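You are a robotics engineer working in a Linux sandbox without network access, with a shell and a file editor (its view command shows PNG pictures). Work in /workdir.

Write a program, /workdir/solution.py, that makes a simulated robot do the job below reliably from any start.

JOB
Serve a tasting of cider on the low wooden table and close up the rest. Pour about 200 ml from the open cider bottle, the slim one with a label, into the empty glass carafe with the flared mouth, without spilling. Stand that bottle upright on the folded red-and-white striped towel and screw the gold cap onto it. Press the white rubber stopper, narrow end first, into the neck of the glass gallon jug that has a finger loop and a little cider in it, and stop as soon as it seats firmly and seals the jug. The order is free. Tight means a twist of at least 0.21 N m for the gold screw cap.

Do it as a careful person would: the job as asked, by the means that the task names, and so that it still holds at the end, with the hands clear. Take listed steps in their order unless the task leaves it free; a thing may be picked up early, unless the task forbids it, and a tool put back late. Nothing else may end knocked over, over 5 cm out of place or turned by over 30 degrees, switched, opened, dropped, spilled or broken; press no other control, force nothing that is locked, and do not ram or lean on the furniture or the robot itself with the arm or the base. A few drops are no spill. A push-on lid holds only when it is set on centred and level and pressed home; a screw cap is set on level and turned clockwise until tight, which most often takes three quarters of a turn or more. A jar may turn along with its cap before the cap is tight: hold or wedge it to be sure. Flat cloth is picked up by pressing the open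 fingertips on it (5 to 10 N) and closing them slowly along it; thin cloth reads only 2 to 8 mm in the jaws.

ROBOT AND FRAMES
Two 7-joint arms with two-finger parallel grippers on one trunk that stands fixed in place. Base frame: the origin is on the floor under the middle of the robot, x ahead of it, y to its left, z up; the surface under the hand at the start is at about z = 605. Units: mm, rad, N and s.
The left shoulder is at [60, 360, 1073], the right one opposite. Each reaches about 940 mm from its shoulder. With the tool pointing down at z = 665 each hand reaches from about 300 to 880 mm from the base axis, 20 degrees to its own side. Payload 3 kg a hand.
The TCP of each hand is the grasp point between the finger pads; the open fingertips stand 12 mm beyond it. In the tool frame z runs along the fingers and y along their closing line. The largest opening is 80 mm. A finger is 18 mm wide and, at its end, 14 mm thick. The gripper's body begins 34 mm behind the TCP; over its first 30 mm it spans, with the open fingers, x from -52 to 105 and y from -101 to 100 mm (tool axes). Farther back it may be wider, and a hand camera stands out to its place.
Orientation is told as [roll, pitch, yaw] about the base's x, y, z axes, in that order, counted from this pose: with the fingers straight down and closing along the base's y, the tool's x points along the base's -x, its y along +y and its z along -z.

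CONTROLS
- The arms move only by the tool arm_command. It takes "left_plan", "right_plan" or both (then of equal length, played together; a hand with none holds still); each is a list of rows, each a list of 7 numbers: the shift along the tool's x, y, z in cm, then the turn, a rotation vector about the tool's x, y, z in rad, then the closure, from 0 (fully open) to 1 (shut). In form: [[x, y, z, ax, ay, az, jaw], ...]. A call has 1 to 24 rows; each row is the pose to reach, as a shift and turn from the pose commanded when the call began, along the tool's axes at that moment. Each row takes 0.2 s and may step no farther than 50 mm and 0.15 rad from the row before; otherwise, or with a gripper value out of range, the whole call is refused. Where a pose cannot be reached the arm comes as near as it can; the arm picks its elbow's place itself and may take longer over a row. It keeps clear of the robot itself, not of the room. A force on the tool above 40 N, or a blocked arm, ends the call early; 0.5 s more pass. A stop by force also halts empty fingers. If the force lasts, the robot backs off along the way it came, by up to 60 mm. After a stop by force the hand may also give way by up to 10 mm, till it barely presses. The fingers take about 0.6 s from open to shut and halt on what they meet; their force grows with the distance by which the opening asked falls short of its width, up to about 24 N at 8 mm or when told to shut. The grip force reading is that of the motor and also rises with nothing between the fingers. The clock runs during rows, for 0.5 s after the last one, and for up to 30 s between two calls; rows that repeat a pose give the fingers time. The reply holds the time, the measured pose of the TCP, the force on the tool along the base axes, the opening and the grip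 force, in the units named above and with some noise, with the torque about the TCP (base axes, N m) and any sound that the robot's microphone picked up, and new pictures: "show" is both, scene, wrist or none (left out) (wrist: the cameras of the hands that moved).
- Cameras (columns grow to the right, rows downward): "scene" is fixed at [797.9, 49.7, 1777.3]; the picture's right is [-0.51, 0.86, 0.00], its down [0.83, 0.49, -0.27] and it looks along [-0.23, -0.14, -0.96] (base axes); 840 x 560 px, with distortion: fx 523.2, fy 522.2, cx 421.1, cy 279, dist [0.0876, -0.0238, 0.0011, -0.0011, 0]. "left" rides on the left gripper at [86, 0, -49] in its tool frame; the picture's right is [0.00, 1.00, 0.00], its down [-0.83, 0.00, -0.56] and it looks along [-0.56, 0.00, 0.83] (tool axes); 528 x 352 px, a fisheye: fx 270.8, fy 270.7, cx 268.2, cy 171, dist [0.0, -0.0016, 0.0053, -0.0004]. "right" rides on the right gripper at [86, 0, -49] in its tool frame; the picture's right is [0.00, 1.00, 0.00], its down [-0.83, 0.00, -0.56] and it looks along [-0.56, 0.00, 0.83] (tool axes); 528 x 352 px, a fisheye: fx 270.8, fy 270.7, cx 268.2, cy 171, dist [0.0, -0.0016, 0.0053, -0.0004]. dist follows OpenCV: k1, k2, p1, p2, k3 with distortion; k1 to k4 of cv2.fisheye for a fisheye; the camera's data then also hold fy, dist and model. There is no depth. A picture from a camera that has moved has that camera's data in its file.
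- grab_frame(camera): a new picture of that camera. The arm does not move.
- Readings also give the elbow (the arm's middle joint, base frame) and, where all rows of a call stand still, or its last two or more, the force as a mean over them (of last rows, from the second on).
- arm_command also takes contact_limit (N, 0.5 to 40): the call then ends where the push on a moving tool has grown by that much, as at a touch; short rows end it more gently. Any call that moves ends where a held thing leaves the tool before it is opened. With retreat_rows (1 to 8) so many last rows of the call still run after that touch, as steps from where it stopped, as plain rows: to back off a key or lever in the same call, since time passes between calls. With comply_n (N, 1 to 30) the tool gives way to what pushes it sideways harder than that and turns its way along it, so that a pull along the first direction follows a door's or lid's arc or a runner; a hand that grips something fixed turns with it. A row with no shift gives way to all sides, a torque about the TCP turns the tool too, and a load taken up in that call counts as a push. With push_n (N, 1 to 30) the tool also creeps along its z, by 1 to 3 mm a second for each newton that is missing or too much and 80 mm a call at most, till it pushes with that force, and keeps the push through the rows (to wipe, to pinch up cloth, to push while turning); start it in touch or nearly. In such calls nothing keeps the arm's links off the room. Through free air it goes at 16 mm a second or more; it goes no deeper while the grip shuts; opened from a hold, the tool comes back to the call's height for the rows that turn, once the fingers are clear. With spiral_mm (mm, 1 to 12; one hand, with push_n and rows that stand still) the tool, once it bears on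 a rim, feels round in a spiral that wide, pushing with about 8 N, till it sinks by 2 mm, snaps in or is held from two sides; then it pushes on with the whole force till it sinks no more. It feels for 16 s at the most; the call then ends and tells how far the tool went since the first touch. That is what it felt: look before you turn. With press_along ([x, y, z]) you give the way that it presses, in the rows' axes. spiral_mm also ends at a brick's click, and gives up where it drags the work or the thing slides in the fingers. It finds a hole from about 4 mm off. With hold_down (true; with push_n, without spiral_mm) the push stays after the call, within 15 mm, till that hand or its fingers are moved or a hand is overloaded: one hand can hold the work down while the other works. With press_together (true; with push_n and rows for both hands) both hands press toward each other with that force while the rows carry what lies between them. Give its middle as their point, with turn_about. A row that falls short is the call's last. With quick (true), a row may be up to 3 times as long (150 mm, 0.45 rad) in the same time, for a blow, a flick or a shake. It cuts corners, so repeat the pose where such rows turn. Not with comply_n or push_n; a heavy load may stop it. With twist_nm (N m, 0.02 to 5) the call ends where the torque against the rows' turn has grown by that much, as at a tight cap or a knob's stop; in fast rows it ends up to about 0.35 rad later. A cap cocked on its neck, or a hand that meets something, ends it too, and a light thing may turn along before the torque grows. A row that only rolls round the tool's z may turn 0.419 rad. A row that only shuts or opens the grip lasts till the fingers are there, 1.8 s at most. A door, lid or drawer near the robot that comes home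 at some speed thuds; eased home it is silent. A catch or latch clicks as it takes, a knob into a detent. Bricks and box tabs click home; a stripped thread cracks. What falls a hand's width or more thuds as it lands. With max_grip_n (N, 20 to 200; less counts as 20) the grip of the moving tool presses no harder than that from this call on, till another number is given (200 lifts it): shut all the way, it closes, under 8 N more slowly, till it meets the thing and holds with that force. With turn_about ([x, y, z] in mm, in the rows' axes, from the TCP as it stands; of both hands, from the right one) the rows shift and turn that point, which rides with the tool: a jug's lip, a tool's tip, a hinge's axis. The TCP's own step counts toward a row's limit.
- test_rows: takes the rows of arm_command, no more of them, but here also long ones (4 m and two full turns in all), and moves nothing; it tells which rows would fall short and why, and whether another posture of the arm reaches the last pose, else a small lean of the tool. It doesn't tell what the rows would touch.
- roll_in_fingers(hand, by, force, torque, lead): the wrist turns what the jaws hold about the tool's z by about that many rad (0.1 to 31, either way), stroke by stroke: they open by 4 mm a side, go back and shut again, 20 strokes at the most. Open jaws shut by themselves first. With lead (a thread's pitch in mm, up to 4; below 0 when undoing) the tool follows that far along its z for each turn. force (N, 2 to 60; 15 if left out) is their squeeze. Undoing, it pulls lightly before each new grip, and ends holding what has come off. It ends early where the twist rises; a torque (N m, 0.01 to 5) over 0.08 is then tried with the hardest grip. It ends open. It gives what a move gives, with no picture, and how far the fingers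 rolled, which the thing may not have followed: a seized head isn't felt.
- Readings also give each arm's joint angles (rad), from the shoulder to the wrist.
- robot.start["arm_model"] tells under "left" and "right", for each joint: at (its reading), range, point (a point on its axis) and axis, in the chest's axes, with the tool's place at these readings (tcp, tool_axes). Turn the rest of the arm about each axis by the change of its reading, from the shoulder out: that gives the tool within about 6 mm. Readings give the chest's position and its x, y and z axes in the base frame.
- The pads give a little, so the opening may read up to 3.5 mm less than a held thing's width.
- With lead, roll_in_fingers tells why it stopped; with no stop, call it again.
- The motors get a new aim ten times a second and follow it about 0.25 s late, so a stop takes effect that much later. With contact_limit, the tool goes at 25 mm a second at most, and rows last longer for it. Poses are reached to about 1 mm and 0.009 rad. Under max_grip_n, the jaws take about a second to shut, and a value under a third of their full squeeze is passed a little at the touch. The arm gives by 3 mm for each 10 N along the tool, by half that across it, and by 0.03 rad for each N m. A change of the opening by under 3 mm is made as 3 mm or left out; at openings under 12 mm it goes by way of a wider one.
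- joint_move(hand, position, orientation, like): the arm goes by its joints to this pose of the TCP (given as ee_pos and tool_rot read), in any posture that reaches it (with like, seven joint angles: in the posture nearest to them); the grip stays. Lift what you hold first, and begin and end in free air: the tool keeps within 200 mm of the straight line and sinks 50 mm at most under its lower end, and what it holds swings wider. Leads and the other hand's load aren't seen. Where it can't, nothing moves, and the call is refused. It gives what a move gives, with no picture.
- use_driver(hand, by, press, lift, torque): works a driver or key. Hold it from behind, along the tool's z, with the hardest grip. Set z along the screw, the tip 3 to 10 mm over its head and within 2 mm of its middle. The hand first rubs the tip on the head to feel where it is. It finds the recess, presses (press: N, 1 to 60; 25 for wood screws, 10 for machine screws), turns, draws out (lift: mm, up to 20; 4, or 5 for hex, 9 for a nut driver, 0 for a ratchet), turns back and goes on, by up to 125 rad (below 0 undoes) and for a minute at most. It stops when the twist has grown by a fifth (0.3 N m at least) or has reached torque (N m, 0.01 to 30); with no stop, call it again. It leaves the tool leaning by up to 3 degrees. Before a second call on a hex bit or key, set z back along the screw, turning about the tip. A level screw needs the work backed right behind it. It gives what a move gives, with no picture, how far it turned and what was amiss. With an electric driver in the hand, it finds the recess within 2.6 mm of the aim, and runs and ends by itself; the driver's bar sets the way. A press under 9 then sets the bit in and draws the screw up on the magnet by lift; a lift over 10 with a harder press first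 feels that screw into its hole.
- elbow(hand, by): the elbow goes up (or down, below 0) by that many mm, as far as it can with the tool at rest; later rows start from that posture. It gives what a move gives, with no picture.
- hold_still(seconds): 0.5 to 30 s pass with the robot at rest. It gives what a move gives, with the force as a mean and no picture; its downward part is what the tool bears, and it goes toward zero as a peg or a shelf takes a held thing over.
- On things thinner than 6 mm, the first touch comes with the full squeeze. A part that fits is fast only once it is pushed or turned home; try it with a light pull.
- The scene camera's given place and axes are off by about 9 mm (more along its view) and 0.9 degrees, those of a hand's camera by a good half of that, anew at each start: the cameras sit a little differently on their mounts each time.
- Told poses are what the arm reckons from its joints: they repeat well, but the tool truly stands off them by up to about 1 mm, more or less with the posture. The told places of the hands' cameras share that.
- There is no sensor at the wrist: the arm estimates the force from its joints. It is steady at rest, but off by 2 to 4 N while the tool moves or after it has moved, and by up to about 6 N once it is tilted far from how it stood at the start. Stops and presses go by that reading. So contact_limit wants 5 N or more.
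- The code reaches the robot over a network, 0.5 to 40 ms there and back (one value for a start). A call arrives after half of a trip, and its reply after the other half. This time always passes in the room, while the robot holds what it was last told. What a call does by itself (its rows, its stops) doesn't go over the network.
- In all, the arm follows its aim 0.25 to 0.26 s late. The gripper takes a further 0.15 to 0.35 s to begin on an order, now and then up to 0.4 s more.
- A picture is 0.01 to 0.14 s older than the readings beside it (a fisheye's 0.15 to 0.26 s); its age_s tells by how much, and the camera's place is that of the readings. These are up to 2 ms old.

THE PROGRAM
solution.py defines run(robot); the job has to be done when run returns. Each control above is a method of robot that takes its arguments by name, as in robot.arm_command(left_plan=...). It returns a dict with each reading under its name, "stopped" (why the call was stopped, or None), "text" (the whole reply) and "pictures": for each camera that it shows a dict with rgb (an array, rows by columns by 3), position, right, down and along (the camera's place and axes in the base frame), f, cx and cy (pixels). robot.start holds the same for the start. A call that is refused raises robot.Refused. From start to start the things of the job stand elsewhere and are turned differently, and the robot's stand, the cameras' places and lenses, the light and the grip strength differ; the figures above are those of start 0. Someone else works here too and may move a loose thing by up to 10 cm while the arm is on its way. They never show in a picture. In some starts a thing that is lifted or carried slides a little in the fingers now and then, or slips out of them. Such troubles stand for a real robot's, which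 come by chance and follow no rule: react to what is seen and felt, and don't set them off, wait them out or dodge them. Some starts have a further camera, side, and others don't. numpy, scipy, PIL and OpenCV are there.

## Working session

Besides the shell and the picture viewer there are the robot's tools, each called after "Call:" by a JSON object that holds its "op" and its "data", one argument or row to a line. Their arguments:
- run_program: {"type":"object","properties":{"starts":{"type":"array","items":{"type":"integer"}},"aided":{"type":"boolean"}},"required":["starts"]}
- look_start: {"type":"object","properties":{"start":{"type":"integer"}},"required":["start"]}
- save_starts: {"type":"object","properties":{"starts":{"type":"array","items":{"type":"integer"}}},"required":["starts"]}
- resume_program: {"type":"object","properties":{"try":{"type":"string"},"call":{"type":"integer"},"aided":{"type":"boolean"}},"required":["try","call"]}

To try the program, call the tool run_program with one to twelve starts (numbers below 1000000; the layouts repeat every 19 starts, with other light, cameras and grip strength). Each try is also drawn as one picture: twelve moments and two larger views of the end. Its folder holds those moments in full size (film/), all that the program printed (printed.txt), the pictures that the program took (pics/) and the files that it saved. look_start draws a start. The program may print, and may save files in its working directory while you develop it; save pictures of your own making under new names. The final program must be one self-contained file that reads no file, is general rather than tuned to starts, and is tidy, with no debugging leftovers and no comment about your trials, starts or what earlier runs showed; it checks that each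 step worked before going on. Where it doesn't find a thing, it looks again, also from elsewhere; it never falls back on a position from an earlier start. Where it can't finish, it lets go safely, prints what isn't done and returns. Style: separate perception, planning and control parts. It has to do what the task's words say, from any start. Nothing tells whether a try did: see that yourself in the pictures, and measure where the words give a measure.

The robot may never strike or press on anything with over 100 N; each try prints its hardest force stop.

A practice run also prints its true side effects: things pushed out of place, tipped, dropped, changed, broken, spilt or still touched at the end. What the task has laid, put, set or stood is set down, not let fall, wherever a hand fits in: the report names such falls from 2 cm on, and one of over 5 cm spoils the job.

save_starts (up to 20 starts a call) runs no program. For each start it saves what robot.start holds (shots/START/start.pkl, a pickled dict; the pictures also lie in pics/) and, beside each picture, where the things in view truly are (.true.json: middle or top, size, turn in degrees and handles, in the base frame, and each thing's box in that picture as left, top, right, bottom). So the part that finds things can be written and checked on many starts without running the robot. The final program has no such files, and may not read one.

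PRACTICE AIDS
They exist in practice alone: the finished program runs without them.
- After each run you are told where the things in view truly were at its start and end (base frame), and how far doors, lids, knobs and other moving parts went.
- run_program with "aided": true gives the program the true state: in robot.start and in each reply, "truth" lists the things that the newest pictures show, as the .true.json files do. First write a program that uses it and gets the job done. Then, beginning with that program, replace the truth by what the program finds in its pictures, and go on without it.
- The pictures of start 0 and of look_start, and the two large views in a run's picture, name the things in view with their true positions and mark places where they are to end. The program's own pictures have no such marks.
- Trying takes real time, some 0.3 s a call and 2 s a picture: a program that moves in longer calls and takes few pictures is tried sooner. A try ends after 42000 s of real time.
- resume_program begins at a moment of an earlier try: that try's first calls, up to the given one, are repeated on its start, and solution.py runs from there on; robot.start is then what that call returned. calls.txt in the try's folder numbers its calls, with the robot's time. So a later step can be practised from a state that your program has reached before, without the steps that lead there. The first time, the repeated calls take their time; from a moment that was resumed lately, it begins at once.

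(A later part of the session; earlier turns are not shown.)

```bash
cd /workdir && cat src/f_control.py src/g_cell.py
```

```text
# ----------------------------------------------------------------------------------------------
# Control
# ----------------------------------------------------------------------------------------------

FULL_OPENING = 80.0
FINGER_WIDTH = 18.0
FINGERTIPS = 12.0         # beyond the TCP


class Rig:
    """The robot's controls in terms of poses in the base frame."""

    def __init__(self, robot):
        self.robot = robot
        self.readings = robot.start
        self.arms = {hand: Arm(robot.start, hand) for hand in HANDS}
        self.closure = {hand: 0.0 for hand in HANDS}
        self.sounds = ""

    def call(self, control, **arguments):
        """Run a control, keep its readings and return why it was cut short, if it was."""
        try:
            self.readings = getattr(self.robot, control)(**arguments)
        except self.robot.Refused as refusal:
            raise Trouble(f"the robot refused a move ({refusal})") from refusal
        self.sounds += str(self.readings.get("heard") or "")
        return self.readings["stopped"]

    def pose(self, hand):
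        attitude = Rotation.from_euler("xyz", self.readings[hand + "_tool_rot"]).as_matrix()
        return np.array(self.readings[hand + "_ee_pos"]), attitude @ TOOL_DOWN

    def posture(self, hand):
        return np.array(self.readings[hand + "_joint angles"])

    def opening(self, hand):
        return self.readings[hand + "_grip_width"]

    def force(self, hand):
        return np.array(self.readings[hand + "_wrist_force"])

    def rest(self, seconds=0.5):
        self.call("hold_still", seconds=seconds)

    def picture(self, camera):
        return self.robot.grab_frame(camera=camera)["pictures"][camera]

    def rows(self, hand, steps, **options):
        """Play steps (shift in mm, turn in rad; tool axes). Returns why they were cut short, if they were."""
        plan = [[*map(float, np.asarray(step[:3]) / 10), *map(float, step[3:]), self.closure[hand]] for step in steps]
        return self.call("arm_command", **{hand + "_plan": plan}, **options)

    def grip(self, hand, opening):
        self.closure[hand] = float(1 - opening / FULL_OPENING)
        self.rows(hand, np.zeros((3, 6)))
        return self.opening(hand)

    def glide(self, hand, route, speed=150.0, spin=0.55, **options):
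        """Go through the poses in straight lines, easing in and out. Returns why it stopped, if it did."""
        poses = [self.pose(hand), *route]
        legs = [(b[0] - a[0], turn_vector(a[1].T @ b[1])) for a, b in zip(poses, poses[1:])]
        ends = np.cumsum([1e-3 + max(np.linalg.norm(shift) / speed, np.linalg.norm(swing) / spin) for shift, swing in legs])
        count = int(np.ceil(ends[-1] / 0.2)) + (2 if ends[-1] > 0.4 else 0)
        pace = np.minimum(np.minimum(np.arange(1, count + 1), np.arange(count, 0, -1)), 3.0)
        aims = []
        for progress in np.interp(np.cumsum(pace) / pace.sum() * ends[-1], np.r_[0, ends], np.arange(len(poses))):
            leg = min(int(progress), len(legs) - 1)
            aims.append((poses[leg][0] + legs[leg][0] * (progress - leg), poses[leg][1] @ turn(legs[leg][1] * (progress - leg))))
        place, axes = poses[0]
        for batch in np.array_split(np.arange(count), int(np.ceil(count / 20))):
            steps = [np.r_[axes.T @ (aims[i][0] - place), turn_vector(axes.T @ aims[i][1])] for i in batch]
            if self.rows(hand, steps, **options):
                return self.readings["stopped"]
            place, axes = aims[batch[-1]]
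        return None

    def miss(self, hand, place, axes):
        here, tool = self.pose(hand)
        return np.linalg.norm(place - here), np.linalg.norm(turn_vector(tool.T @ axes))

    def go(self, hand, route, within=1.5, **options):
        """Glide along the route and correct the last pose till it is within so many mm."""
        if self.glide(hand, route, **options):
            raise Trouble(f"the {hand} hand met something on its way")
        for _ in range(3):
            shift, swing = self.miss(hand, *route[-1])
            if shift > 25 or swing > 0.15:
                raise Trouble(f"the {hand} hand fell short of a pose")
            if max(shift, swing * 150) < within:
                break
            self.glide(hand, route[-1:])

    def lower(self, hand, lowest):
        """Go down till what the hand holds stands firm. A jolt can feign one touch, so it takes two that agree."""
        touches = [np.inf]
        for _ in range(4):
            place, axes = self.pose(hand)
            if not self.glide(hand, [(at_height(place, lowest), axes)], speed=12, contact_limit=6):
                return False
            touches.append(self.pose(hand)[0][2])
            if touches[-2] - touches[-1] < 6:
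                break
        return True

    def swing(self, hand, postures):
        """Go through the postures by the joints, in hops short enough to keep to the planned way."""
        arm = self.arms[hand]
        for goal in postures:
            here = self.posture(hand)
            hops = int(np.ceil(np.abs(goal - here).max() / 0.8))
            for share in np.arange(1, hops + 1) / hops:
                q = here + (goal - here) * share
                place, axes = (part[0] for part in arm.forward(q)[:2])
                with warnings.catch_warnings():
                    warnings.filterwarnings("ignore", "Gimbal lock")
                    attitude = Rotation.from_matrix(axes @ TOOL_DOWN).as_euler("xyz")
                if self.call("joint_move", hand=hand, position=place.tolist(), orientation=attitude.tolist(), like=q.tolist()):
                    raise Trouble(f"the {hand} arm met something on its way")


# ----------------------------------------------------------------------------------------------
# The workcell: what is known of the table, kept up to date by looking, and safe moves on it
# ----------------------------------------------------------------------------------------------

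# Views of the left camera as (eye, target, picture's down); the right camera's are their mirror image.
SURVEY = np.array([((560, 400, 1150), (620, 130, 605), (0.3, -1, 0)),
                   ((600, 170, 1130), (600, 40, 605), (-0.2, -1, 0)),
                   ((400, 230, 1200), (660, 60, 605), (1, -0.3, 0)),
                   ((470, 20, 1160), (660, 0, 605), (1, 0, 0)),
                   ((420, -40, 1130), (600, 120, 605), (0.5, 1, 0))])
SECOND_SURVEY = np.array([((640, 420, 1200), (700, 200, 605), (0, -1, 0)),
                          ((680, 200, 1220), (720, 100, 605), (0, -1, 0)),
                          ((380, 330, 1130), (560, 200, 605), (1, -0.6, 0))])
OVERVIEW = np.array([(540, 430, 1170), (620, 40, 605), (0.2, -1, 0)])
ASIDE = np.array([400.0, 480.0, 1150.0])
SEARCH_ORDER = ("carboy", "jug", "carafe", "bottle", "towel", "stopper", "cap")
EMPTY_FINGERS = 10.0
LEAST_SLIDE = 3.0         # that a camera can tell


def mirrored(points, hand):
    return points * [1, SIDE[hand], 1]


class Workcell:
    def __init__(self, robot):
        self.rig = Rig(robot)
        self.cameras = {hand: () for hand in HANDS}
        self.places = {}          # of the things that stand on the table
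        self.gripped = {}         # hand: name of what it grips
        self.slides = {}          # hand: how far that thing has slid in the fingers
        self.lean = None          # at which the right hand has to set down a closure that it holds awkwardly
        self.doubted = set()      # things that have to be looked for again
        self.steady = set()       # things that were doubted in this step and had not moved
        self.worktop = None       # outline of the table top

    def carries(self, hand):
        return hand in self.gripped and self.gripped[hand] not in self.places

    def free_hands(self):
        return [hand for hand in HANDS if hand not in self.gripped]

    def hold(self, hand):
        return GRIPS[self.gripped[hand]].stance(self.slides[hand])

    def held(self, hand):
        """The stance of the gripped thing in the base frame."""
        (place, axes), hold = self.rig.pose(hand), self.hold(hand)
        return Stance(place + axes @ hold.foot, axes @ hold.axis)

    def load(self, hand):
        return self.hold(hand).balls(SHAPES[self.gripped[hand]]) if self.carries(hand) else NO_BALLS

    def body(self, hand):
        return self.rig.arms[hand].body(self.rig.posture(hand), self.load(hand))

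    def doubt(self, name, reason):
        """Mark a thing to be looked for again, and return the trouble to raise."""
        self.doubted.add(name)
        return Trouble(reason)

    def place(self, name):
        if name not in self.places:
            raise self.doubt(name, f"the {name} was not found")
        return self.places[name]

    def foot(self, name):
        return at_height(self.place(name), floor_under(self.place(name), self.places))

    def free_spots(self, near, ignoring, elbowroom=0.0):
        """Places on the table that are well clear of the things: near ones, with that much room if possible."""
        spots = area_grid(TABLE_AREA, 45.0).reshape(-1, 2)
        others = {name: xy for name, xy in self.places.items() if name != ignoring}
        inland = np.array([cv2.pointPolygonTest(self.worktop, tuple(spot), True) for spot in spots])
        spots = spots[(inland > 65) & apart_from(spots, others, 70)]
        if not len(spots):
            raise NoWay("there is no free place on the table")
        glass = glass_balls(others)
        room = (np.linalg.norm(spots[:, None] - glass[:, :2], axis=-1) - glass[:, 3]).min(1, initial=elbowroom)
        return spots[np.argsort(np.linalg.norm(spots - near[:2], axis=1) - 4 * room)[:14]]

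    # Moving

    def planner(self, hand, lifting=None, other_balls=None):
        """A planner for the hand as it is, or as it will be once it has lifted the thing named."""
        obstacles = [("unseen" if name in self.doubted and name in GLASSWARE[:3] else name, xy)
                     for name, xy in self.places.items() if name != lifting]
        load = self.load(hand)
        if lifting and not self.carries(hand):
            load = GRIPS[lifting].stance().balls(SHAPES[lifting])
        other_balls = self.body(OTHER[hand]) if other_balls is None else other_balls
        return Planner(self.rig.arms[hand], self.rig.posture(hand), obstacles, other_balls, load)

    def enter(self, planner, hand, choices, cost=None):
        """Swing the arm into the first posture of the best choice that it can get to, and return its option."""
        choices = planner.ranked(choices, cost)
        for index in range(min(len(choices), 12)):
            path = planner.joint_path(choices.first[index])
            if path is not None:
                self.rig.swing(hand, path)
                return choices.option[index]
        raise NoWay(f"the {hand} arm has no free way to its work")

    def rise(self, hand):
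        """Take the hand straight up from among the glassware, as far as the arm can."""
        pose = self.rig.pose(hand)
        planner = Planner(self.rig.arms[hand], self.rig.posture(hand), [], self.body(OTHER[hand]))
        for height in np.arange(CLEAR_Z - pose[0][2], 15, -50):
            if len(planner.following(planner.staying(), [raised(pose, height)])):
                self.rig.go(hand, [raised(pose, height)], within=10)
                return

    def stand_by(self, hand):
        """Take the hand out of the way, to where its camera overlooks the table."""
        place, axes = looking(*mirrored(OVERVIEW, hand))
        if self.rig.miss(hand, place, axes)[0] > 20:
            self.rise(hand)
            planner = self.planner(hand)
            self.enter(planner, hand, planner.entering(place, axes[None], 24))

    # Looking

    def view(self, hand):
        rig = self.rig
        links = rig.arms[hand].body(rig.posture(hand))[len(TOOL_BALLS):]
        in_hand = np.vstack([finger_balls(rig.opening(hand)), self.load(hand)])
        balls = np.vstack([self.body(OTHER[hand]), links, placed(in_hand, *rig.pose(hand))])
        return View(rig.picture(hand), *self.cameras[hand], balls=balls)

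    def settled_view(self, hand):
        self.rig.rest()
        return self.view(hand)

    def sweep(self, hand, viewpoints):
        """Views from high above the table, with the other hand aside."""
        views = []
        for viewpoint in viewpoints:
            self.rig.go(hand, [looking(*mirrored(viewpoint, hand))], within=10, speed=200)
            views.append(self.settled_view(hand))
        self.rig.go(hand, [(mirrored(ASIDE, hand), TOOL_DOWN)], within=10, speed=200)
        return views

    def survey(self):
        """Calibrate both cameras and find everything, looking from further places if need be."""
        self.rig.go("right", [(mirrored(ASIDE, "right"), TOOL_DOWN)], within=10, speed=200)
        views = []
        for viewpoints in (SURVEY, SECOND_SURVEY):
            for hand in HANDS:
                swept = self.sweep(hand, viewpoints)
                self.cameras[hand] = self.cameras[hand] or calibrate(swept)
                views += [View(view.picture, *self.cameras[hand], view.balls) for view in swept]
            self.places = {}
            for name in SEARCH_ORDER:
                sighting = find(views, name, TABLE_AREA, self.places)
                if sighting.score > FOUND:
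                    self.places[name] = sighting.xy
            if all(name in self.places for name in SEARCH_ORDER[1:]):
                break
        if len(self.places) < 4:
            raise Trouble("too little was recognised on the table")
        self.worktop = find_worktop(views, self.places)

    def review(self, *hands):
        """Check by these cameras that nothing has been moved, and return their views."""
        self.rig.rest()
        views = [self.view(hand) for hand in hands]
        for name in set(self.places) - self.steady - set(self.gripped.values()):
            if seems_moved(views, name, self.places):
                self.doubted.add(name)
        if self.doubted:
            raise Trouble(f"the {' and the '.join(sorted(self.doubted))} did not stay in place")
        return views

    def confirm(self, views, name, reach=8.0):
        """Check that a thing is still there, and return the best sighting of it within reach."""
        sighting = find(views, name, area_around(self.place(name), reach), self.places)
        gone = sighting.score < GONE or np.linalg.norm(sighting.xy - self.places[name]) > 18
        if gone and sighting.shown > 0.6 and name not in self.steady:
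            raise self.doubt(name, f"the {name} is not where it was")
        return sighting

    def look_at(self, name, xy, earlier=()):
        """Bring the right camera to a clear view from above of a thing at xy."""
        self.rise("right")
        height = min(ENVELOPES[name][-1][1], 250)
        points = np.vstack([at_height(grid_around(xy, 60, 60), TABLE_Z + z) for z in (10, height)])
        others = {other: place for other, place in self.places.items() if other != name}
        blockers, planner = np.vstack([self.body("left"), glass_balls(others)]), self.planner("right")
        choices, cost, _ = plan_lookout(planner, points.mean(0), points, blockers, (0.9, 0.7, 1.1), (460, 560), earlier)
        self.enter(planner, "right", choices, cost)

    def locate(self, name):
        """Look for a thing from several sides: first near where it was, then all over the table."""
        last = self.places.get(name, np.reshape(TABLE_MIDDLE, (2, 2)).mean(1))
        known = {other: xy for other, xy in self.places.items() if other not in self.doubted}
        views, aim = [], last
        for area in [area_around(last, FARTHEST_MOVE)] * 3 * (name in self.places) + [TABLE_AREA] * 3:
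            self.look_at(name, aim, [view.eye for view in views])
            views.append(self.settled_view("right"))
            sighting = find(views, name, area, known)
            if sighting.score > FOUND and sighting.shown > (1.5 if name in GLASSWARE else 0.8):
                if np.linalg.norm(sighting.xy - last) < 8:
                    self.steady.add(name)
                self.places[name] = sighting.xy
                self.doubted.remove(name)
                return
            aim = sighting.xy if sighting.score > FOUND else last
        self.doubted.remove(name)
        raise Trouble(f"the {name} was not found")

    def regroup(self):
        """Take stock after any trouble: see what the hands still hold and look for what is in doubt."""
        for hand in list(self.gripped):
            self.check_hold(hand)
        for name in [name for name in SEARCH_ORDER if name in self.doubted]:
            if "left" not in self.gripped:
                self.stand_by("left")
            self.locate(name)

    # Holding

    def take_hold(self, hand, name, leeway=3.5):
        """Shut the fingers on a thing. Returns whether their opening shows that they have it."""
        if abs(self.rig.grip(hand, 0.0) - GRIPS[name].width) > leeway:
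            self.rig.grip(hand, FULL_OPENING)
            return False
        self.gripped[hand], self.slides[hand] = name, 0.0
        return True

    def let_go(self, hand):
        self.rig.grip(hand, FULL_OPENING)
        del self.gripped[hand]

    def lift(self, hand):
        """Raise the gripped thing till its foot is at carrying height. Returns whether nothing upset that."""
        self.places.pop(self.gripped[hand], None)
        missing = TABLE_Z + LIFT - self.held(hand).foot[2]
        upset = missing > 5 and self.rig.glide(hand, [raised(self.rig.pose(hand), missing)], speed=70)
        self.check_hold(hand)
        return not upset

    def check_hold(self, hand):
        """The stance of the held thing in the fingers, corrected if their opening or camera shows a slide."""
        name, opening = self.gripped[hand], self.rig.opening(hand)
        if opening < EMPTY_FINGERS:
            self.places[name] = self.rig.pose(hand)[0][:2]
            self.let_go(hand)
            raise self.doubt(name, f"the {name} slipped out of the fingers")
        if name != "bottle":
            seen = slide_of_closure(self.view(hand), name)
            if abs(seen - self.slides[hand]) > LEAST_SLIDE:
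                self.slides[hand] = seen
        elif opening < GRIPS[name].width - 3.5:
            shape = SHAPES[name]
            self.slides[hand] = np.interp(-opening / 2, -shape.radii, shape.heights) + FINGER_WIDTH / 2 - GRASP_HEIGHT
        return self.hold(hand)

    def bottle_slide(self, view):
        """How much farther than is known the carried bottle has slid, by a view of the right camera."""
        stance = self.held("left")
        view = View(view.picture, view.mount, view.wood, view.balls[len(self.load("left")):])
        return (slide_by_outline if stance.axis[2] > 0.9 else slide_by_cider)(view, stance)
```

```bash
cd /workdir && cat src/h_job.py src/i_pour.py
```

```text
# ----------------------------------------------------------------------------------------------
# Handling: the right hand works the closures from above, the left hand the bottle from the side
# ----------------------------------------------------------------------------------------------

CARRY = dict(speed=110.0, spin=0.45)
SEATED_DEPTHS = (5.0, 17.0)       # of a closure's foot under the rim
REGRIP_SLIDES = {"stopper": 5.0, "cap": 5.0, "bottle": 18.0}
CLINGING_LOAD = 6.0               # N; less than the bottle weighs
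HANDY_SPOTS = {"left": np.array([540.0, 90.0]), "right": np.array([480.0, -120.0])}      # to set things down at


def clear_left_hand(cell):
    if "left" in cell.gripped:
        leave_bottle(cell)
    cell.stand_by("left")


def inspect_closure(cell, name):
    """Come down over the cap or the stopper and see how it rests. Returns that, and the hand's yaw and lean."""
    cell.rise("right")
    planner, (yaws, leans) = cell.planner("right"), combinations(YAWS, LEANS)
    axes = from_above(yaws, leans)

    def over(height):
        return cell.foot(name) + (GRIPS[name].foot[2] + height) * UP

    option = cell.enter(planner, "right", plan_descent(planner, name, (over(0), axes)), 200.0 * (leans != 0))
    cell.review(*cell.free_hands())
    for height in (200, 70):
        cell.rig.go("right", [(over(height), axes[option])], within=4)
        views = cell.review("right")
        cell.confirm(views, name)
        attitude = closure_attitude(views, name, cell.foot(name))
        cell.places[name] = attitude.middle[:2]
    return attitude, yaws[option], leans[option]


def grip_closure(cell, name, grasp, leeway):
    cell.rig.go("right", [raised(grasp, 35)], within=0.8)
    if cell.rig.glide("right", [grasp], speed=25, contact_limit=7) or not cell.take_hold("right", name, leeway):
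        raise cell.doubt(name, f"the fingers missed the {name}")


def grip_awkward_closure(cell, name, attitude):
    """Grip it with a leaning hand, so as to set it down with more room around it, and upright if it is not."""
    cell.rise("right")
    clear_left_hand(cell)
    planner = cell.planner("right")
    grasps, leans, prices = moving_grasps(attitude)
    option = cell.enter(planner, "right", plan_descent(planner, name, grasps), prices)
    cell.lean = leans[option]
    grip_closure(cell, name, pick([grasps], option)[0], 18.0)


def put_closure_down(cell):
    """Set the held closure down where the hand has the most ways to do so and to take it up again."""
    rig, name = cell.rig, cell.gripped["right"]
    cell.rise("right")
    planner, axes, plans = cell.planner("right"), from_above(YAWS, cell.lean or 0.0), []
    for spot in at_height(cell.free_spots(HANDY_SPOTS["right"], name, 140.0)[::2], TABLE_Z + LOWEST_GRASP):
        down, up = (plan_descent(planner, name, (spot, each)) for each in (axes, from_above(YAWS)))
        plans.append((len(set(down.option)) * len(set(up.option)), down, spot))
    _, choices, spot = max(plans, key=lambda plan: plan[0])
    option = cell.enter(planner, "right", choices, RANDOM.uniform(0, 30, len(YAWS)))
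    rig.go("right", [(at_height(spot, TABLE_Z + LIFT), axes[option])], within=4)
    rig.lower("right", TABLE_Z + 8)
    cell.let_go("right")
    cell.places[name] = spot[:2]
    rig.go("right", [raised(rig.pose("right"), LIFT)], within=10, speed=60)


def take_closure(cell, name):
    """Get the cap or the stopper into the hand, upright and well gripped."""
    for _ in range(6):
        if "right" in cell.gripped:
            if cell.lean is None and cell.slides["right"] < REGRIP_SLIDES[name]:
                return
            put_closure_down(cell)
        attitude, yaw, lean = inspect_closure(cell, name)
        if attitude.tilt or lean:
            grip_awkward_closure(cell, name, attitude)
        else:
            cell.lean = None
            grip_closure(cell, name, holding_pose(name, cell.foot(name), yaw), 3.5)
        cell.lift("right")
    raise NoWay(f"the {name} could not be gripped well")


def find_rim(cell, name, vessel, looks):
    """Bring the held closure over the vessel and look at its mouth. Returns the rim's middle and the hand's yaw."""
    foot = cell.foot(vessel)
    cell.rise("right")
    planner = cell.planner("right")
    choices, above = plan_closing(planner, name, vessel, foot, cell.check_hold("right"), looks)
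    option, views = cell.enter(planner, "right", choices), []
    for pose in pick(above, option):
        cell.rig.go("right", [pose], within=4, spin=0.7)
        views += cell.review("right")
    mouth = crossed_bearings(views, MOUTHS[vessel], foot[:2], foot[2])
    if mouth.score < FOUND:
        raise cell.doubt(vessel, f"the mouth of the {vessel} was not found")
    return at_height(mouth.xy, foot[2] + SHAPES[vessel].height), YAWS[option]


def set_on_mouth(cell, name, vessel, looks):
    """Lower the held closure till it rests in or on the vessel's mouth. Returns the rim's height."""
    rig = cell.rig
    rim, yaw = find_rim(cell, name, vessel, looks)
    hold, (least, most) = cell.check_hold("right"), SEATED_DEPTHS

    def depth():
        cell.check_hold("right")
        return rim[2] - cell.held("right").foot[2]

    rig.go("right", [holding_pose(name, rim + 10 * UP, yaw, hold)], within=0.6, speed=25, contact_limit=7)
    touched = rig.glide("right", [holding_pose(name, rim - (most + 3) * UP, yaw, hold)], speed=7, contact_limit=6)
    if touched and depth() < least:
        rig.rows("right", np.zeros((5, 6)), push_n=8, spiral_mm=5)
    reached = depth()
    if not touched or reached > most:
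        raise cell.doubt(vessel, f"the {name} went past the mouth of the {vessel}")
    if reached < least:
        raise NoWay(f"the {name} did not find the mouth of the {vessel}")
    return rim[2]


def take_bottle(cell, sequel):
    """Grip the bottle, unless the hand has it already, in a way for which sequel can plan what follows."""
    rig = cell.rig
    if "left" in cell.gripped:
        return
    cell.stand_by("right")
    cell.rise("left")
    planner, carrier = cell.planner("left"), cell.planner("left", lifting="bottle")
    grasps = plan_bottle_grasp(planner, cell.foot("bottle"))
    for first in range(0, min(len(grasps), 48), 8):
        choices = sequel(carrier, grasps.take(slice(first, first + 8)), GRIPS["bottle"].stance())[0]
        if len(choices):
            break
    else:
        raise NoWay("there is no way to take the bottle")
    cell.enter(planner, "left", choices)
    yaw = yaw_of(rig.pose("left")[1])

    def grasp():
        return holding_pose("bottle", cell.foot("bottle"), yaw)

    for height in (HOVER, 70, 0):
        rig.go("left", [raised(backed_off(grasp()), height)], within=3, speed=100)
        sighting = cell.confirm(cell.review(*HANDS), "bottle")
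        if sighting.score > FOUND:
            cell.places["bottle"] = sighting.xy
    rig.go("left", [backed_off(grasp())], within=0.8)
    if rig.glide("left", [grasp()], speed=25, contact_limit=7) or not cell.take_hold("left", "bottle"):
        rig.glide("left", [backed_off(grasp())], speed=60)
        raise cell.doubt("bottle", "the fingers missed the bottle")


def lower_bottle(cell):
    """Lower the carried bottle till it stands, however far it has slid."""
    floor = floor_under(cell.held("left").foot, cell.places)
    if not cell.rig.lower("left", floor + GRASP_HEIGHT - 25):
        raise Trouble("the bottle found nothing to stand on")
    cell.check_hold("left")
    foot = cell.held("left").foot
    cell.slides["left"] += foot[2] - floor
    cell.places["bottle"] = foot[:2]


def regrip_bottle(cell):
    """Let the standing bottle settle on its foot, and grip it again at the usual height."""
    rig = cell.rig
    cell.let_go("left")
    place, axes = rig.pose("left")
    usual = at_height(place, cell.foot("bottle")[2] + GRASP_HEIGHT)
    if abs(usual[2] - place[2]) > 4:
        rig.go("left", [(usual, axes)], speed=25)
    if not cell.take_hold("left", "bottle"):
        raise cell.doubt("bottle", "the fingers lost the bottle")


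def lift_off(cell):
    """Take the gripped bottle off the table. If it slips on the way up, stand it again and grip it anew."""
    for tries in range(4):
        if cell.lift("left") and (tries > 1 or cell.bottle_slide(cell.view("right")) < REGRIP_SLIDES["bottle"]):
            return
        lower_bottle(cell)
        regrip_bottle(cell)
    raise Trouble("the bottle keeps slipping in the fingers")


def ready_to_carry(cell):
    """Have the gripped bottle at carrying height and the other hand out of its way. Returns a planner for it."""
    cell.stand_by("right")
    if cell.carries("left"):
        cell.lift("left")
    else:
        lift_off(cell)
    cell.review("right")
    return cell.planner("left")


def carry_bottle(cell, route):
    cell.rig.go("left", route, within=10, **CARRY)
    cell.check_hold("left")


def leave_bottle(cell):
    """Let go of the standing bottle and draw the hand back, once it is sure that the bottle does not come along."""
    rig = cell.rig
    grasp = place, axes = rig.pose("left")
    eased = place - 16 * axes[:, 2] - 9 * UP, axes
    cell.let_go("left")
    for _ in range(3):
        rig.glide("left", [eased], speed=15)
        unloaded = rig.force("left")[2]
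        rig.glide("left", [raised(eased, 19)], speed=40)
        if unloaded - rig.force("left")[2] < CLINGING_LOAD:
            break
        rig.glide("left", [grasp], speed=15)
        rig.grip("left", 0.0)
        rig.grip("left", FULL_OPENING)
    rig.go("left", [backed_off(grasp)], within=10, speed=60)
    cell.rise("left")


def put_bottle_down(cell):
    planner = ready_to_carry(cell)
    spots = at_height(cell.free_spots(cell.held("left").foot, "bottle"), TABLE_Z)
    choices, route, _ = plan_standing(planner, planner.staying(), spots, cell.hold("left"), leaving=True)
    if not len(choices):
        raise NoWay("there is no place to put the bottle down")
    carry_bottle(cell, pick(route, choices.option[0]))
    lower_bottle(cell)


def empty_hands(cell):
    """Set down whatever the hands hold, and let go of it."""
    if "right" in cell.gripped:
        put_closure_down(cell)
    if cell.carries("left"):
        put_bottle_down(cell)
    if "left" in cell.gripped:
        leave_bottle(cell)


# ----------------------------------------------------------------------------------------------
# Pouring
# ----------------------------------------------------------------------------------------------

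SERVING, LEAST_SERVING, MOST_SERVING = 200.0, 184.0, 230.0
DRY_TILT = np.radians(68)         # nothing flows up to here
FIRST_TILT = np.radians(73)
AFTERFLOW = 1.1                   # s that cider keeps coming after the picture that ends the pour
FARTHEST_SLIDE = 35.0             # of the bottle in the fingers, for pouring


def trend(times, volumes):
    """The present volume and flow, from the last few noisy measurements."""
    if len(times) < 3:
        return np.mean(volumes), 0.0
    flow, volume = np.polyfit(np.subtract(times, times[-1]), volumes, 1)
    return volume, max(flow, 0.0)


def next_tilt_step(volume, flow):
    """Tilt briskly till cider shows, then make up for what flows out and ease off toward the end."""
    if volume < 12:
        return np.radians(0.9)
    wanted = np.clip((SERVING - volume) / 4.5, 7.0, 16.0)
    return np.radians(np.clip(flow / 56 + 0.02 * (wanted - flow), -0.5, 0.6))


class Pour:
    """The left hand tilts the bottle while the right camera watches the carafe fill."""

    def __init__(self, cell):
        self.cell, self.rig = cell, cell.rig
        self.volume, self.empty_walls = 0.0, None
        self.tilt, self.flowing_tilt = 0.0, FIRST_TILT
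        self.carafe = self.yaw = self.way = None

    def plan(self, planner, choices, hold):
        return plan_pour(planner, choices, self.carafe, hold)

    def tilt_to(self, tilt, spin=0.3):
        route = tilting_route(self.carafe, self.yaw, self.way, self.tilt, tilt, self.cell.hold("left"))
        stopped = self.rig.glide("left", route, speed=90, spin=spin)
        self.tilt = np.arccos(np.clip(-self.rig.pose("left")[1][2, 0], -1, 1)) if stopped else tilt
        if stopped:
            raise Trouble("the tilting bottle met something")

    def take_up_positions(self):
        """Choose how to tilt, post the right camera beside the carafe and return the bottle's route to it."""
        cell = self.cell
        planner, hold = ready_to_carry(cell), cell.hold("left")
        choices, route, yaws, ways = self.plan(planner, planner.staying(), hold)
        plans = []
        for rank, option in enumerate(choices.option[:4]):
            tilting = tilting_route(self.carafe, yaws[option], ways[option], 0.0, LAST_TILT, hold)
            postures = planner.trace(pick(route, option) + tilting)
            watcher = cell.planner("right", other_balls=planner.arm.body(postures, planner.load))
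            lookouts, cost, poses = plan_watch(watcher, self.carafe, yaws[option], planner.arm.body(postures[-3:]))
            if len(lookouts):
                price = cost[lookouts.option].min() - choices.merit()[rank]
                plans.append((price, option, watcher, lookouts, cost, poses))
        if not plans:
            raise NoWay("there is no way to tilt the bottle over the carafe and watch it")
        _, option, watcher, lookouts, cost, poses = min(plans, key=lambda plan: plan[0])
        self.yaw, self.way = yaws[option], ways[option]
        self.rig.go("right", pick([poses], cell.enter(watcher, "right", lookouts, cost)), within=10)
        return pick(route, option)

    def check_aim(self):
        """Check that the carafe is in place and how the bottle sits in the fingers. Returns the view."""
        cell = self.cell
        view, = cell.review("right")
        cell.confirm([view], "carafe")
        cell.check_hold("left")
        slide = cell.bottle_slide(view) if self.tilt else 0.0
        if abs(slide) > LEAST_SLIDE:
            cell.slides["left"] += slide
        if cell.slides["left"] > FARTHEST_SLIDE:
            raise NoWay("the bottle has slid far in the fingers")
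        return view

    def measure(self):
        view = self.cell.view("right")
        if "carafe" not in self.cell.steady and seems_moved([view], "carafe", self.cell.places):
            raise self.cell.doubt("carafe", "the carafe did not stay in place")
        return cider_in_carafe(carafe_walls(view, self.carafe), self.empty_walls)

    def fill(self):
        """Tilt on in small steps, holding the flow gentle, and tilt back just in time."""
        times, volumes, tilt = [], [], self.flowing_tilt
        while tilt < LAST_TILT:
            self.tilt_to(tilt)
            times.append(self.rig.readings["clock"])
            volumes.append(self.measure())
            self.volume, flow = trend(times[-7:], volumes[-7:])
            self.flowing_tilt = max(FIRST_TILT, tilt - np.radians(1.5))
            if self.volume + AFTERFLOW * flow + 3 >= SERVING:
                break
            tilt += next_tilt_step(self.volume, flow)
        self.tilt_to(DRY_TILT, spin=0.4)
        self.rig.rest()
        self.volume = self.measure()
        if tilt >= LAST_TILT and self.volume < LEAST_SERVING:
            raise Hopeless(f"the bottle gave only about {self.volume:.0f} ml")

    def serve(self, cell):
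        self.carafe = cell.place("carafe")
        take_bottle(cell, self.plan)
        route = self.take_up_positions()
        self.check_aim()
        carry_bottle(cell, route)
        try:
            for tilt in (TILT_OVER_MOUTH, DRY_TILT):
                self.check_aim()
                self.tilt_to(tilt)
            walls = carafe_walls(self.check_aim(), self.carafe)
            if self.empty_walls is None:
                self.empty_walls = walls
            self.volume = cider_in_carafe(walls, self.empty_walls)
            for _ in range(3):
                if self.volume < LEAST_SERVING:
                    self.fill()
        finally:
            if self.tilt and "left" in cell.gripped:
                self.tilt_to(0.0, spin=0.4)
        if not LEAST_SERVING <= self.volume <= MOST_SERVING:
            raise Hopeless(f"the carafe holds about {self.volume:.0f} ml")
        print(f"The carafe holds about {self.volume:.0f} ml.")
```

```bash
cd /workdir && cat src/j_steps.py; echo ------; cat dev/tip.py dev/hook.py dev/dry.py; cat dev/y2.py dev/z3.py dev/lib.py
```

```text
# ----------------------------------------------------------------------------------------------
# The steps of the job
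# ----------------------------------------------------------------------------------------------

ATTEMPTS = 8
STOPPER_PROUD = 22.0      # of its top over the rim, when it lies loosely in the neck
FIRMEST_PRESS = 34.0
TIGHTENING = ((7.5, 0.3), (2.5, 0.27), (2.5, 0.24))       # (turn, twist) to try; each is over the 0.21 N m asked
LEAST_TURN = 2.0          # a cap that jams before this sits askew


def press_stopper(cell, rim):
    """Press on the stopper with the shut fingertips, a millimetre at a time, till it snaps into its seat."""
    rig = cell.rig
    place, axes = rig.pose("right")
    top = at_height(place, rim + STOPPER_PROUD + FINGERTIPS), from_above(yaw_of(axes))
    rig.go("right", [raised(top, 15)])
    rig.grip("right", 0.0)
    felt = rig.glide("right", [raised(top, -10)], speed=7, contact_limit=5)
    for _ in range(40):
        if not felt or "snap" in rig.sounds or rig.force("right")[2] > FIRMEST_PRESS:
            break
        rig.rows("right", [[0, 0, 1, 0, 0, 0]])
    rig.go("right", [raised(top, 15)], within=10)
    rig.grip("right", FULL_OPENING)
    if not felt:
        raise cell.doubt("stopper", "the stopper was not felt in the neck")


def stopper_jug(cell):
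    rig = cell.rig
    cell.stand_by("left")
    take_closure(cell, "stopper")
    rig.sounds = ""
    rim = set_on_mouth(cell, "stopper", "jug", 3)
    middle = cell.held("right").foot
    cell.let_go("right")
    rig.go("right", [holding_pose("stopper", at_height(middle, rim + 15), yaw_of(rig.pose("right")[1]))])
    for _ in range(2):
        if "snap" not in rig.sounds:
            press_stopper(cell, rim)
    if "snap" not in rig.sounds:
        raise Hopeless("the stopper was pressed firmly but not heard to seat")


def access_for_capping(cell, posture, foot):
    """With the left arm in that posture: 1 if the right hand gets at the bottle's mouth, 2 if at the cap as well."""
    planner = cell.planner("right", other_balls=cell.rig.arms["left"].body(posture))
    planner.places = [entry for entry in planner.places if entry[0] != "bottle"] + [("bottle", foot)]
    if not len(plan_closing(planner, "cap", "bottle", foot, None, 2)[0]):
        return 0
    return 1 + ("right" in cell.gripped or len(plan_descent(planner, "cap", holding_pose("cap", cell.foot("cap"), YAWS))) > 0)


def stand_for_capping(cell):
    """Stand the bottle, still gripped, where it can be capped. Returns whether the cap can be fetched meanwhile."""
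    spots = at_height(cell.free_spots(HANDY_SPOTS["left"], "bottle"), TABLE_Z)

    def plan(planner, choices, hold):
        return plan_standing(planner, choices.take(slice(0, 3)), spots, hold)

    take_bottle(cell, plan)
    access = not cell.carries("left") and access_for_capping(cell, cell.rig.posture("left"), cell.foot("bottle"))
    if access:
        return access == 2
    planner = ready_to_carry(cell)
    choices, route, feet = plan(planner, planner.staying(), cell.hold("left"))
    choices, accesses = planner.ranked(choices, np.linalg.norm(feet[:, :2] - HANDY_SPOTS["left"], axis=1) / 10), []
    while len(accesses) < min(len(choices), 24) and 2 not in accesses:
        accesses.append(access_for_capping(cell, choices.last[len(accesses)], feet[choices.option[len(accesses)]]))
    if not any(accesses):
        raise NoWay("there is no place to cap the bottle")
    carry_bottle(cell, pick(route, choices.option[np.argmax(accesses)]))
    lower_bottle(cell)
    regrip_bottle(cell)
    return 2 in accesses


def centre_on_cap(cell, rim):
    """Take a new, straight grip on the cap that rests on the mouth."""
    rig, middle = cell.rig, cell.held("right").foot
    rig.grip("right", GRIPS["cap"].width + 16)
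    rig.go("right", [holding_pose("cap", at_height(middle, rim - 10), yaw_of(rig.pose("right")[1]))], within=0.6, speed=30)
    cell.slides["right"] = 0.0


def screw_tight(cell):
    """Turn the cap that rests on the mouth till it is tight; take it off again if it jams askew."""
    rig, turned = cell.rig, 0.0
    for angle, twist in TIGHTENING:
        stopped = rig.call("roll_in_fingers", hand="right", by=angle, force=20, torque=twist, lead=3)
        turned += rig.readings["fingers rolled"]
        if stopped:
            break
    if stopped and turned < LEAST_TURN:
        rig.call("roll_in_fingers", hand="right", by=-turned - 1.5, force=40, lead=-3)
        rig.grip("right", 0.0)
        raise Trouble("the cap jammed before it was home")
    cell.let_go("right")
    if "torque" not in (stopped or ""):
        raise Hopeless("the cap did not come tight")


def cap_bottle(cell):
    if not stand_for_capping(cell):
        clear_left_hand(cell)
    take_closure(cell, "cap")
    if "left" not in cell.gripped:
        stand_for_capping(cell)
    rim = set_on_mouth(cell, "cap", "bottle", 2)
    if cell.slides["right"]:
        centre_on_cap(cell, rim)
    screw_tight(cell)


def stand_on_towel(cell):
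    def plan(planner, choices, hold):
        return plan_standing(planner, choices, [cell.foot("towel")], hold, ("towel",), leaving=True)

    def on_towel():
        return "bottle" in cell.places and np.linalg.norm(cell.places["bottle"] - cell.place("towel")) < 25

    if not on_towel():
        take_bottle(cell, plan)
        planner = ready_to_carry(cell)
        choices, route, _ = plan(planner, planner.staying(), cell.hold("left"))
        if not len(choices):
            raise NoWay("there is no way to take the bottle to the towel")
        carry_bottle(cell, pick(route, choices.option[0]))
        cell.confirm(cell.review("right"), "towel", FARTHEST_MOVE)
        lower_bottle(cell)
    clear_left_hand(cell)
    views = cell.review(*HANDS)
    cell.confirm(views, "bottle")
    cell.confirm(views, "towel", FARTHEST_MOVE)


def withdraw(cell):
    empty_hands(cell)
    for hand in HANDS[::-1]:
        cell.stand_by(hand)


def attempt(cell, step):
    """Run a step, starting it afresh after any trouble. Returns the last trouble if it never worked."""
    trouble = None
    cell.steady.clear()
    for _ in range(ATTEMPTS):
        try:
            cell.regroup()
            if isinstance(trouble, NoWay):
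                empty_hands(cell)
            step(cell)
            return None
        except Hopeless as final:
            return final
        except Trouble as latest:
            trouble = latest
            print(f"Starting afresh: {trouble}.")
    return trouble


def run(robot):
    cell = Workcell(robot)
    trouble = attempt(cell, Workcell.survey)
    if trouble:
        print(f"Not done: the whole job, as {trouble}.")
        return
    for aim, step in (("sealing the jug", stopper_jug), ("serving the tasting", Pour(cell).serve),
                      ("capping the bottle", cap_bottle), ("standing the bottle on the towel", stand_on_towel),
                      ("taking the hands clear", withdraw)):
        trouble = attempt(cell, step)
        if trouble:
            print(f"Not done: {aim}, as {trouble}.")
            attempt(cell, empty_hands)
------
AX={'cap':UP.copy(),'stopper':UP.copy()}
_gc=grip_closure
def grip_closure(cell,name,grasp,leeway):
    _gc(cell,name,grasp,leeway); CTX['ax']=cell.rig.pose('right')[1].T@AX[name]
_lg=Workcell.let_go
def let_go(self,hand):
    n=self.gripped[hand]
    if hand=='right':
        AX[n]=self.rig.pose('right')[1]@CTX['ax']; self.view('right'); say('release',n,AX[n],self.rig.pose('right')[0],self.rig.force('right'))
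    _lg(self,hand)
    if hand=='right': self.view('right')
Workcell.let_go=let_go
_ca=closure_attitude
def closure_attitude(views,name,foot):
    a=_ca(views,name,foot); t=[t for t in LOG[-1][1]['truth'] if SHORT.get(t['name'])==name][0]
    if t['tilt']>135: AX[name]=-UP; a.tilt=np.pi if name=='cap' else a.tilt
    elif t['tilt']<45: AX[name]=UP.copy(); a.tilt=0. if name=='cap' else a.tilt
    else:
        if name=='cap' and heading(a.bearing)@AX[name]<0: a.bearing+=np.pi
        AX[name]=heading(a.bearing)*np.sin(a.tilt)+UP*np.cos(a.tilt)
    LOG[-1][1]['ax']=AX[name].copy(); say('truth',t['centre'],t['tilt'],t['yaw'],AX[name]); return a
def gallery(cell,name):
    rig=cell.rig; pose=rig.pose('right')
    if name!='cap': return
    for sgn in (1,-1):
        for k in (1,2):
            pl=cell.planner('right'); goal=(pose[0],about_z(sgn*k*.9)@pose[1])
            if not len(pl.following(pl.staying(),[goal])): break
            rig.go('right',[goal],within=6,spin=.7); cell.settled_view('right'); LOG[-1][1]['ax']=AX[name].copy()
        rig.go('right',[pose],within=6,spin=.7)
def _run(robot):
    cell=Workcell(robot); cell.survey(); cell.stand_by('left')
    for name in ('cap','stopper'):
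        for k in range(2):
            a=inspect_closure(cell,name)[0]
            if k: gallery(cell,name)
            grip_awkward_closure(cell,name,Attitude(a.middle,np.pi-a.tilt if a.tilt in(0,np.pi) else a.tilt,a.bearing+np.pi,1)); cell.lift('right'); put_closure_down(cell)
        inspect_closure(cell,name); gallery(cell,name)
        t=attempt(cell,lambda c:take_closure(c,name)); say('RECOVERED',name,t); cell.view('right')
        put_closure_down(cell)


# ---- DEV HOOK ----
import pickle,time,sys,traceback
np.set_printoptions(precision=2,suppress=True,linewidth=220)
LOG=[]; TR={}; CTX={}
SHORT={'dry cider bottle':'bottle','folded tea towel':'towel','gallon jug with bung':'jug','gold screw cap':'cap','rubber bung':'stopper','receiving carboy':'carboy'}
def where(d=2):
    f=sys._getframe(d); out=[]
    while f and len(out)<5:
        n=f.f_code.co_name
        if n not in('call','rows','picture','<listcomp>','attempt','run','_run','<module>','w','wrapper') and f.f_globals is globals(): out.append(n)
        f=f.f_back
    return '<'.join(out)
def say(*a): print(f"[{CTX['rig'].readings['clock']:6.1f} #{CTX['n']}]",*a,flush=True)
def note_truth(rig,tr):
    for t in tr or []:
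        n=SHORT.get(t['name'],t['name']); c=np.array(t['centre']); cell=CTX.get('cell')
        held=[h for h,g in cell.gripped.items() if g==n] if cell else []
        if held:
            p,R=rig.pose(held[0]); k=('in',n); rel=R.T@(c-p)
            if k not in TR or np.linalg.norm(rel-TR[k])>2.2: say('TRUE hold',n,rel.round(1),'tilt',t['tilt'],'z',t['foot_top_z']); TR[k]=rel
            TR[n]=c
        else:
            TR.pop(('in',n),None)
            if n not in TR or np.linalg.norm(c-TR[n])>2.5: say('TRUE',n,TR.get(n),'->',c,'tilt',t['tilt'],t['foot_top_z'],'tcp',rig.pose('left')[0].round(),rig.pose('right')[0].round(),where(3)); TR[n]=c
_call=Rig.call
def call(self,control,**a):
    CTX['rig']=self; CTX['n']=CTX.get('n',0)+1
    r=_call(self,control,**a)
    if 'leave_bottle' in where(): say('leave',self.pose('left')[0],self.force('left'),self.opening('left'))
    if r or self.readings.get('heard'): say(control,where(),'STOP',(r or '')[:90],'HEARD',self.readings.get('heard'),self.pose('left')[0],self.pose('right')[0],{k:self.readings[k] for k in('fingers rolled','strokes') if k in self.readings})
    return r
Rig.call=call
def picture(self,camera):
    CTX['n']=CTX.get('n',0)+1
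    rep=self.robot.grab_frame(camera=camera); cell=CTX['cell']
    LOG.append(('snap',dict(tag=where(),n=CTX['n'],cam=camera,pic=dict(rep['pictures'][camera]),truth=rep.get('truth'),state={k:v for k,v in self.readings.items() if k not in('pictures','truth','arm_model')},places=dict(cell.places),gripped=dict(cell.gripped),slides=dict(cell.slides),lean=cell.lean,cal=cell.cameras[camera] if camera in HANDS else None)))
    note_truth(self,rep.get('truth'))
    return rep['pictures'][camera]
Rig.picture=picture
_init=Workcell.__init__
def init(self,robot): _init(self,robot); CTX['cell']=self; CTX['rig']=self.rig; CTX['n']=0
Workcell.__init__=init
def traced(owner,name,show=lambda r,a:''):
    f=owner[name] if isinstance(owner,dict) else getattr(owner,name)
    def w(*a,**k):
        t=time.process_time()
        try: r=f(*a,**k)
        except Trouble as e: say('!!',name,e); raise
        s=show(r,a)
        if s is not None: say(name,s,f'cpu {time.process_time()-t:.1f}')
        return r
    if isinstance(owner,dict): w.__name__=name; owner[name]=w
    else: setattr(owner,name,w)
G=globals()
traced(Workcell,'survey',lambda r,a:{k:v.round(1).tolist() for k,v in a[0].places.items()})
traced(Workcell,'locate',lambda r,a:(a[1],a[0].places[a[1]]))
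traced(Workcell,'confirm',lambda r,a:(a[2],r.xy,round(r.score,2)))
traced(Pour,'serve')
traced(Workcell,'take_hold',lambda r,a:(a[2],r,a[0].rig.opening(a[1]),a[0].rig.readings[a[1]+'_grip_force'],a[0].rig.pose(a[1])[0]))
traced(G,'slide_of_closure',lambda r,a:(a[1],round(r,1)) if abs(r)>2 else None)
traced(Workcell,'bottle_slide',lambda r,a:r)
traced(G,'closure_attitude',lambda r,a:(a[1],r.middle,np.degrees([r.tilt,r.bearing]).round(),round(float(r.score),2)))
traced(Rig,'lower',lambda r,a:(r,a[0].pose(a[1])[0]))
traced(G,'cider_in_carafe',lambda r,a:(round(r,1),np.degrees(np.arccos(-CTX['rig'].pose('left')[1][2,0])).round(1)))
traced(G,'crossed_bearings',lambda r,a:(r.xy,round(r.score,2)))
traced(G,'seems_moved',lambda r,a:a[1] if r else None)
for n in('take_closure','set_on_mouth','stopper_jug','take_bottle','lower_bottle','put_closure_down','leave_bottle','screw_tight','centre_on_cap','empty_hands','stand_for_capping','cap_bottle','stand_on_towel'): traced(G,n)
for n in('plan_pour','plan_standing'): traced(G,n,lambda r,a:(len(r[0]),r[0].room[:1],r[0].play[:1]))
traced(G,'plan_lookout',lambda r,a:(len(r[0]),r[1][r[0].option].min() if len(r[0]) else None))
_run=run
def run(robot):
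    try: _run(robot)
    except Exception: traceback.print_exc(file=sys.stdout)
    finally:
        pickle.dump(LOG,open('log.pkl','wb')); say('END')
DRY_TILT=np.radians(64)
def fill(self):
    for a in (62,64,62,64):
        self.rig.rest(3); self.tilt_to(np.radians(a))
    self.measure(); self.cell.view('left'); self.volume=200.
Pour.fill=fill
_ch=Workcell.check_hold
def check_hold(self,hand,*a):
    if hand=='left': self.view('left')
    return _ch(self,hand,*a)
Workcell.check_hold=check_hold
_th=Workcell.take_hold
def take_hold(self,hand,name):
    r=_th(self,hand,name)
    if hand=='left': self.view('left')
    return r
Workcell.take_hold=take_hold
exec(open('dev/lib.py').read())
L=load(sys.argv[1]); ns=[int(a) for a in sys.argv[2:]]
ims=[label(x['pic']['rgb'].copy(),f"{x['n']} {x['cam']}") for x in L if x['n'] in ns]
while len(ims)%3: ims.append(ims[0]*0)
cv2.imwrite('pics/y2.png',np.vstack([np.hstack(ims[i:i+3]) for i in range(0,len(ims),3)])[...,::-1])
exec(open('dev/lib.py').read())
for s in range(104,116):
    row=[]
    for x in load(f'019_start{s}'):
        if x['cam']=='right' and 'take_closure' in x['tag'] and 'review' in x['tag'] and pose(x,'right')[0][2]<900:
            n='stopper' if 'stopper_jug' in x['tag'] else 'cap'; t=tr(x).get(n)
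            if not t: continue
            v=xview(x); foot=at_height(x['places'][n],605); sh=SHAPES[n]; t0=time.process_time()
            a=closure_attitude([v],n,foot); dt=time.process_time()-t0
            sc=[best_attitude([v],sh,foot+sh.height/2*UP,k,np.zeros(1)).score for k in(0,np.pi)]+[best_attitude([v],sh,foot+sh.radii.mean()*UP,np.arctan2(sh.height,np.ptp(sh.radii)),np.radians(np.arange(0,360,15.))).score]
            r=refined([v],sh,foot[:2],13.)
            print(s,x['n'],n,round(pose(x,'right')[0][2]),'true tilt',t['tilt'],'est',np.degrees([a.tilt,a.bearing]).round(),'err',(a.middle-t['centre'])[:2],(r.xy-t['centre'][:2]),np.array(sc),f'{dt:.2f}s')
import sys,glob,pickle,json,time,os
sys.path.insert(0,'/workdir/dev'); os.chdir('/workdir')
for _f in sorted(glob.glob('/workdir/src/[a-z]_*.py')): exec(compile(open(_f).read(),_f,'exec'))
from mont import mont
np.set_printoptions(precision=2,suppress=True,linewidth=200)
RUNS={s:(f'004_start{s}' if s in(2,4) else f'005_start{s}' if s<14 else f'006_start{s}') for s in range(19)}
def load(run): return [x[1] for x in pickle.load(open(f'runs/{run}/log.pkl','rb')) if x[0]=='snap']
START=pickle.load(open('shots/16/start.pkl','rb')); ARMS={h:Arm(START,h) for h in HANDS}
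def truth(s):
    T={}
    for c in('scene','left','right'):
        for t in json.load(open(f'shots/{s}/pics/000_{c}.true.json'))['things']: T[t['name']]=np.array(t['centre'][:2])
    return dict(bottle=T['dry cider bottle'],carafe=T['carafe'],jug=T['gallon jug with bung'],towel=T['folded tea towel'])
def blockers(x):
    st=x['state']; h=x['cam']; out=[]
    for k in HANDS:
        X,r=ARMS[k].balls(np.array(st[k+'_joint angles'])); b=np.c_[X[0],r]; out.append(b[len(TOOL_BALLS):] if k==h else b)
    R=Rotation.from_euler('xyz',st[h+'_tool_rot']).as_matrix()@TOOL_DOWN
    return np.vstack(out+[placed(finger_balls(st[h+'_grip_width']),np.array(st[h+'_ee_pos']),R)])
CAL=pickle.load(open('dev/cal.pkl','rb')) if os.path.exists('dev/cal.pkl') else {}
def mkview(x,s): return View(x['pic'],*CAL[s,x['cam']],blockers(x))
def views(s): return [mkview(x,s) for x in load(RUNS[s]) if x['tag'].startswith('sv')]
SHORT={'dry cider bottle':'bottle','folded tea towel':'towel','gallon jug with bung':'jug','gold screw cap':'cap','rubber bung':'stopper','receiving carboy':'carboy'}
def tr(x): return {SHORT.get(t['name'],t['name']):t for t in x['truth'] or []}
def pose(x,h='left'): st=x['state']; return np.array(st[h+'_ee_pos']),Rotation.from_euler('xyz',st[h+'_tool_rot']).as_matrix()@TOOL_DOWN
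def xview(x,extra=NO_BALLS): return View(x['pic'],*x['cal'],np.vstack([blockers(x),extra]))
def draw(v,sh,foot,fr=np.eye(3),K=2,im=None,col=(255,0,255)):
    P,N,W=sh.outline(((v.eye-foot)@fr)[None]); P=P[0]@fr.T+foot; px=v.project(P)
    if im is None: im=cv2.resize(v.picture['rgb'],None,fx=K,fy=K,interpolation=cv2.INTER_CUBIC)
    for p,w,s in zip(px,W[0],v.shows(P,px)):
        if w>0 and np.abs(p).max()<1e4: cv2.circle(im,tuple(np.round((p+.5)*K-.5).astype(int)),1,col if s else (0,0,255),-1)
    return im
def label(im,t): im=np.ascontiguousarray(im); cv2.putText(im,t,(5,18),0,.6,(255,255,0),2); return im
```

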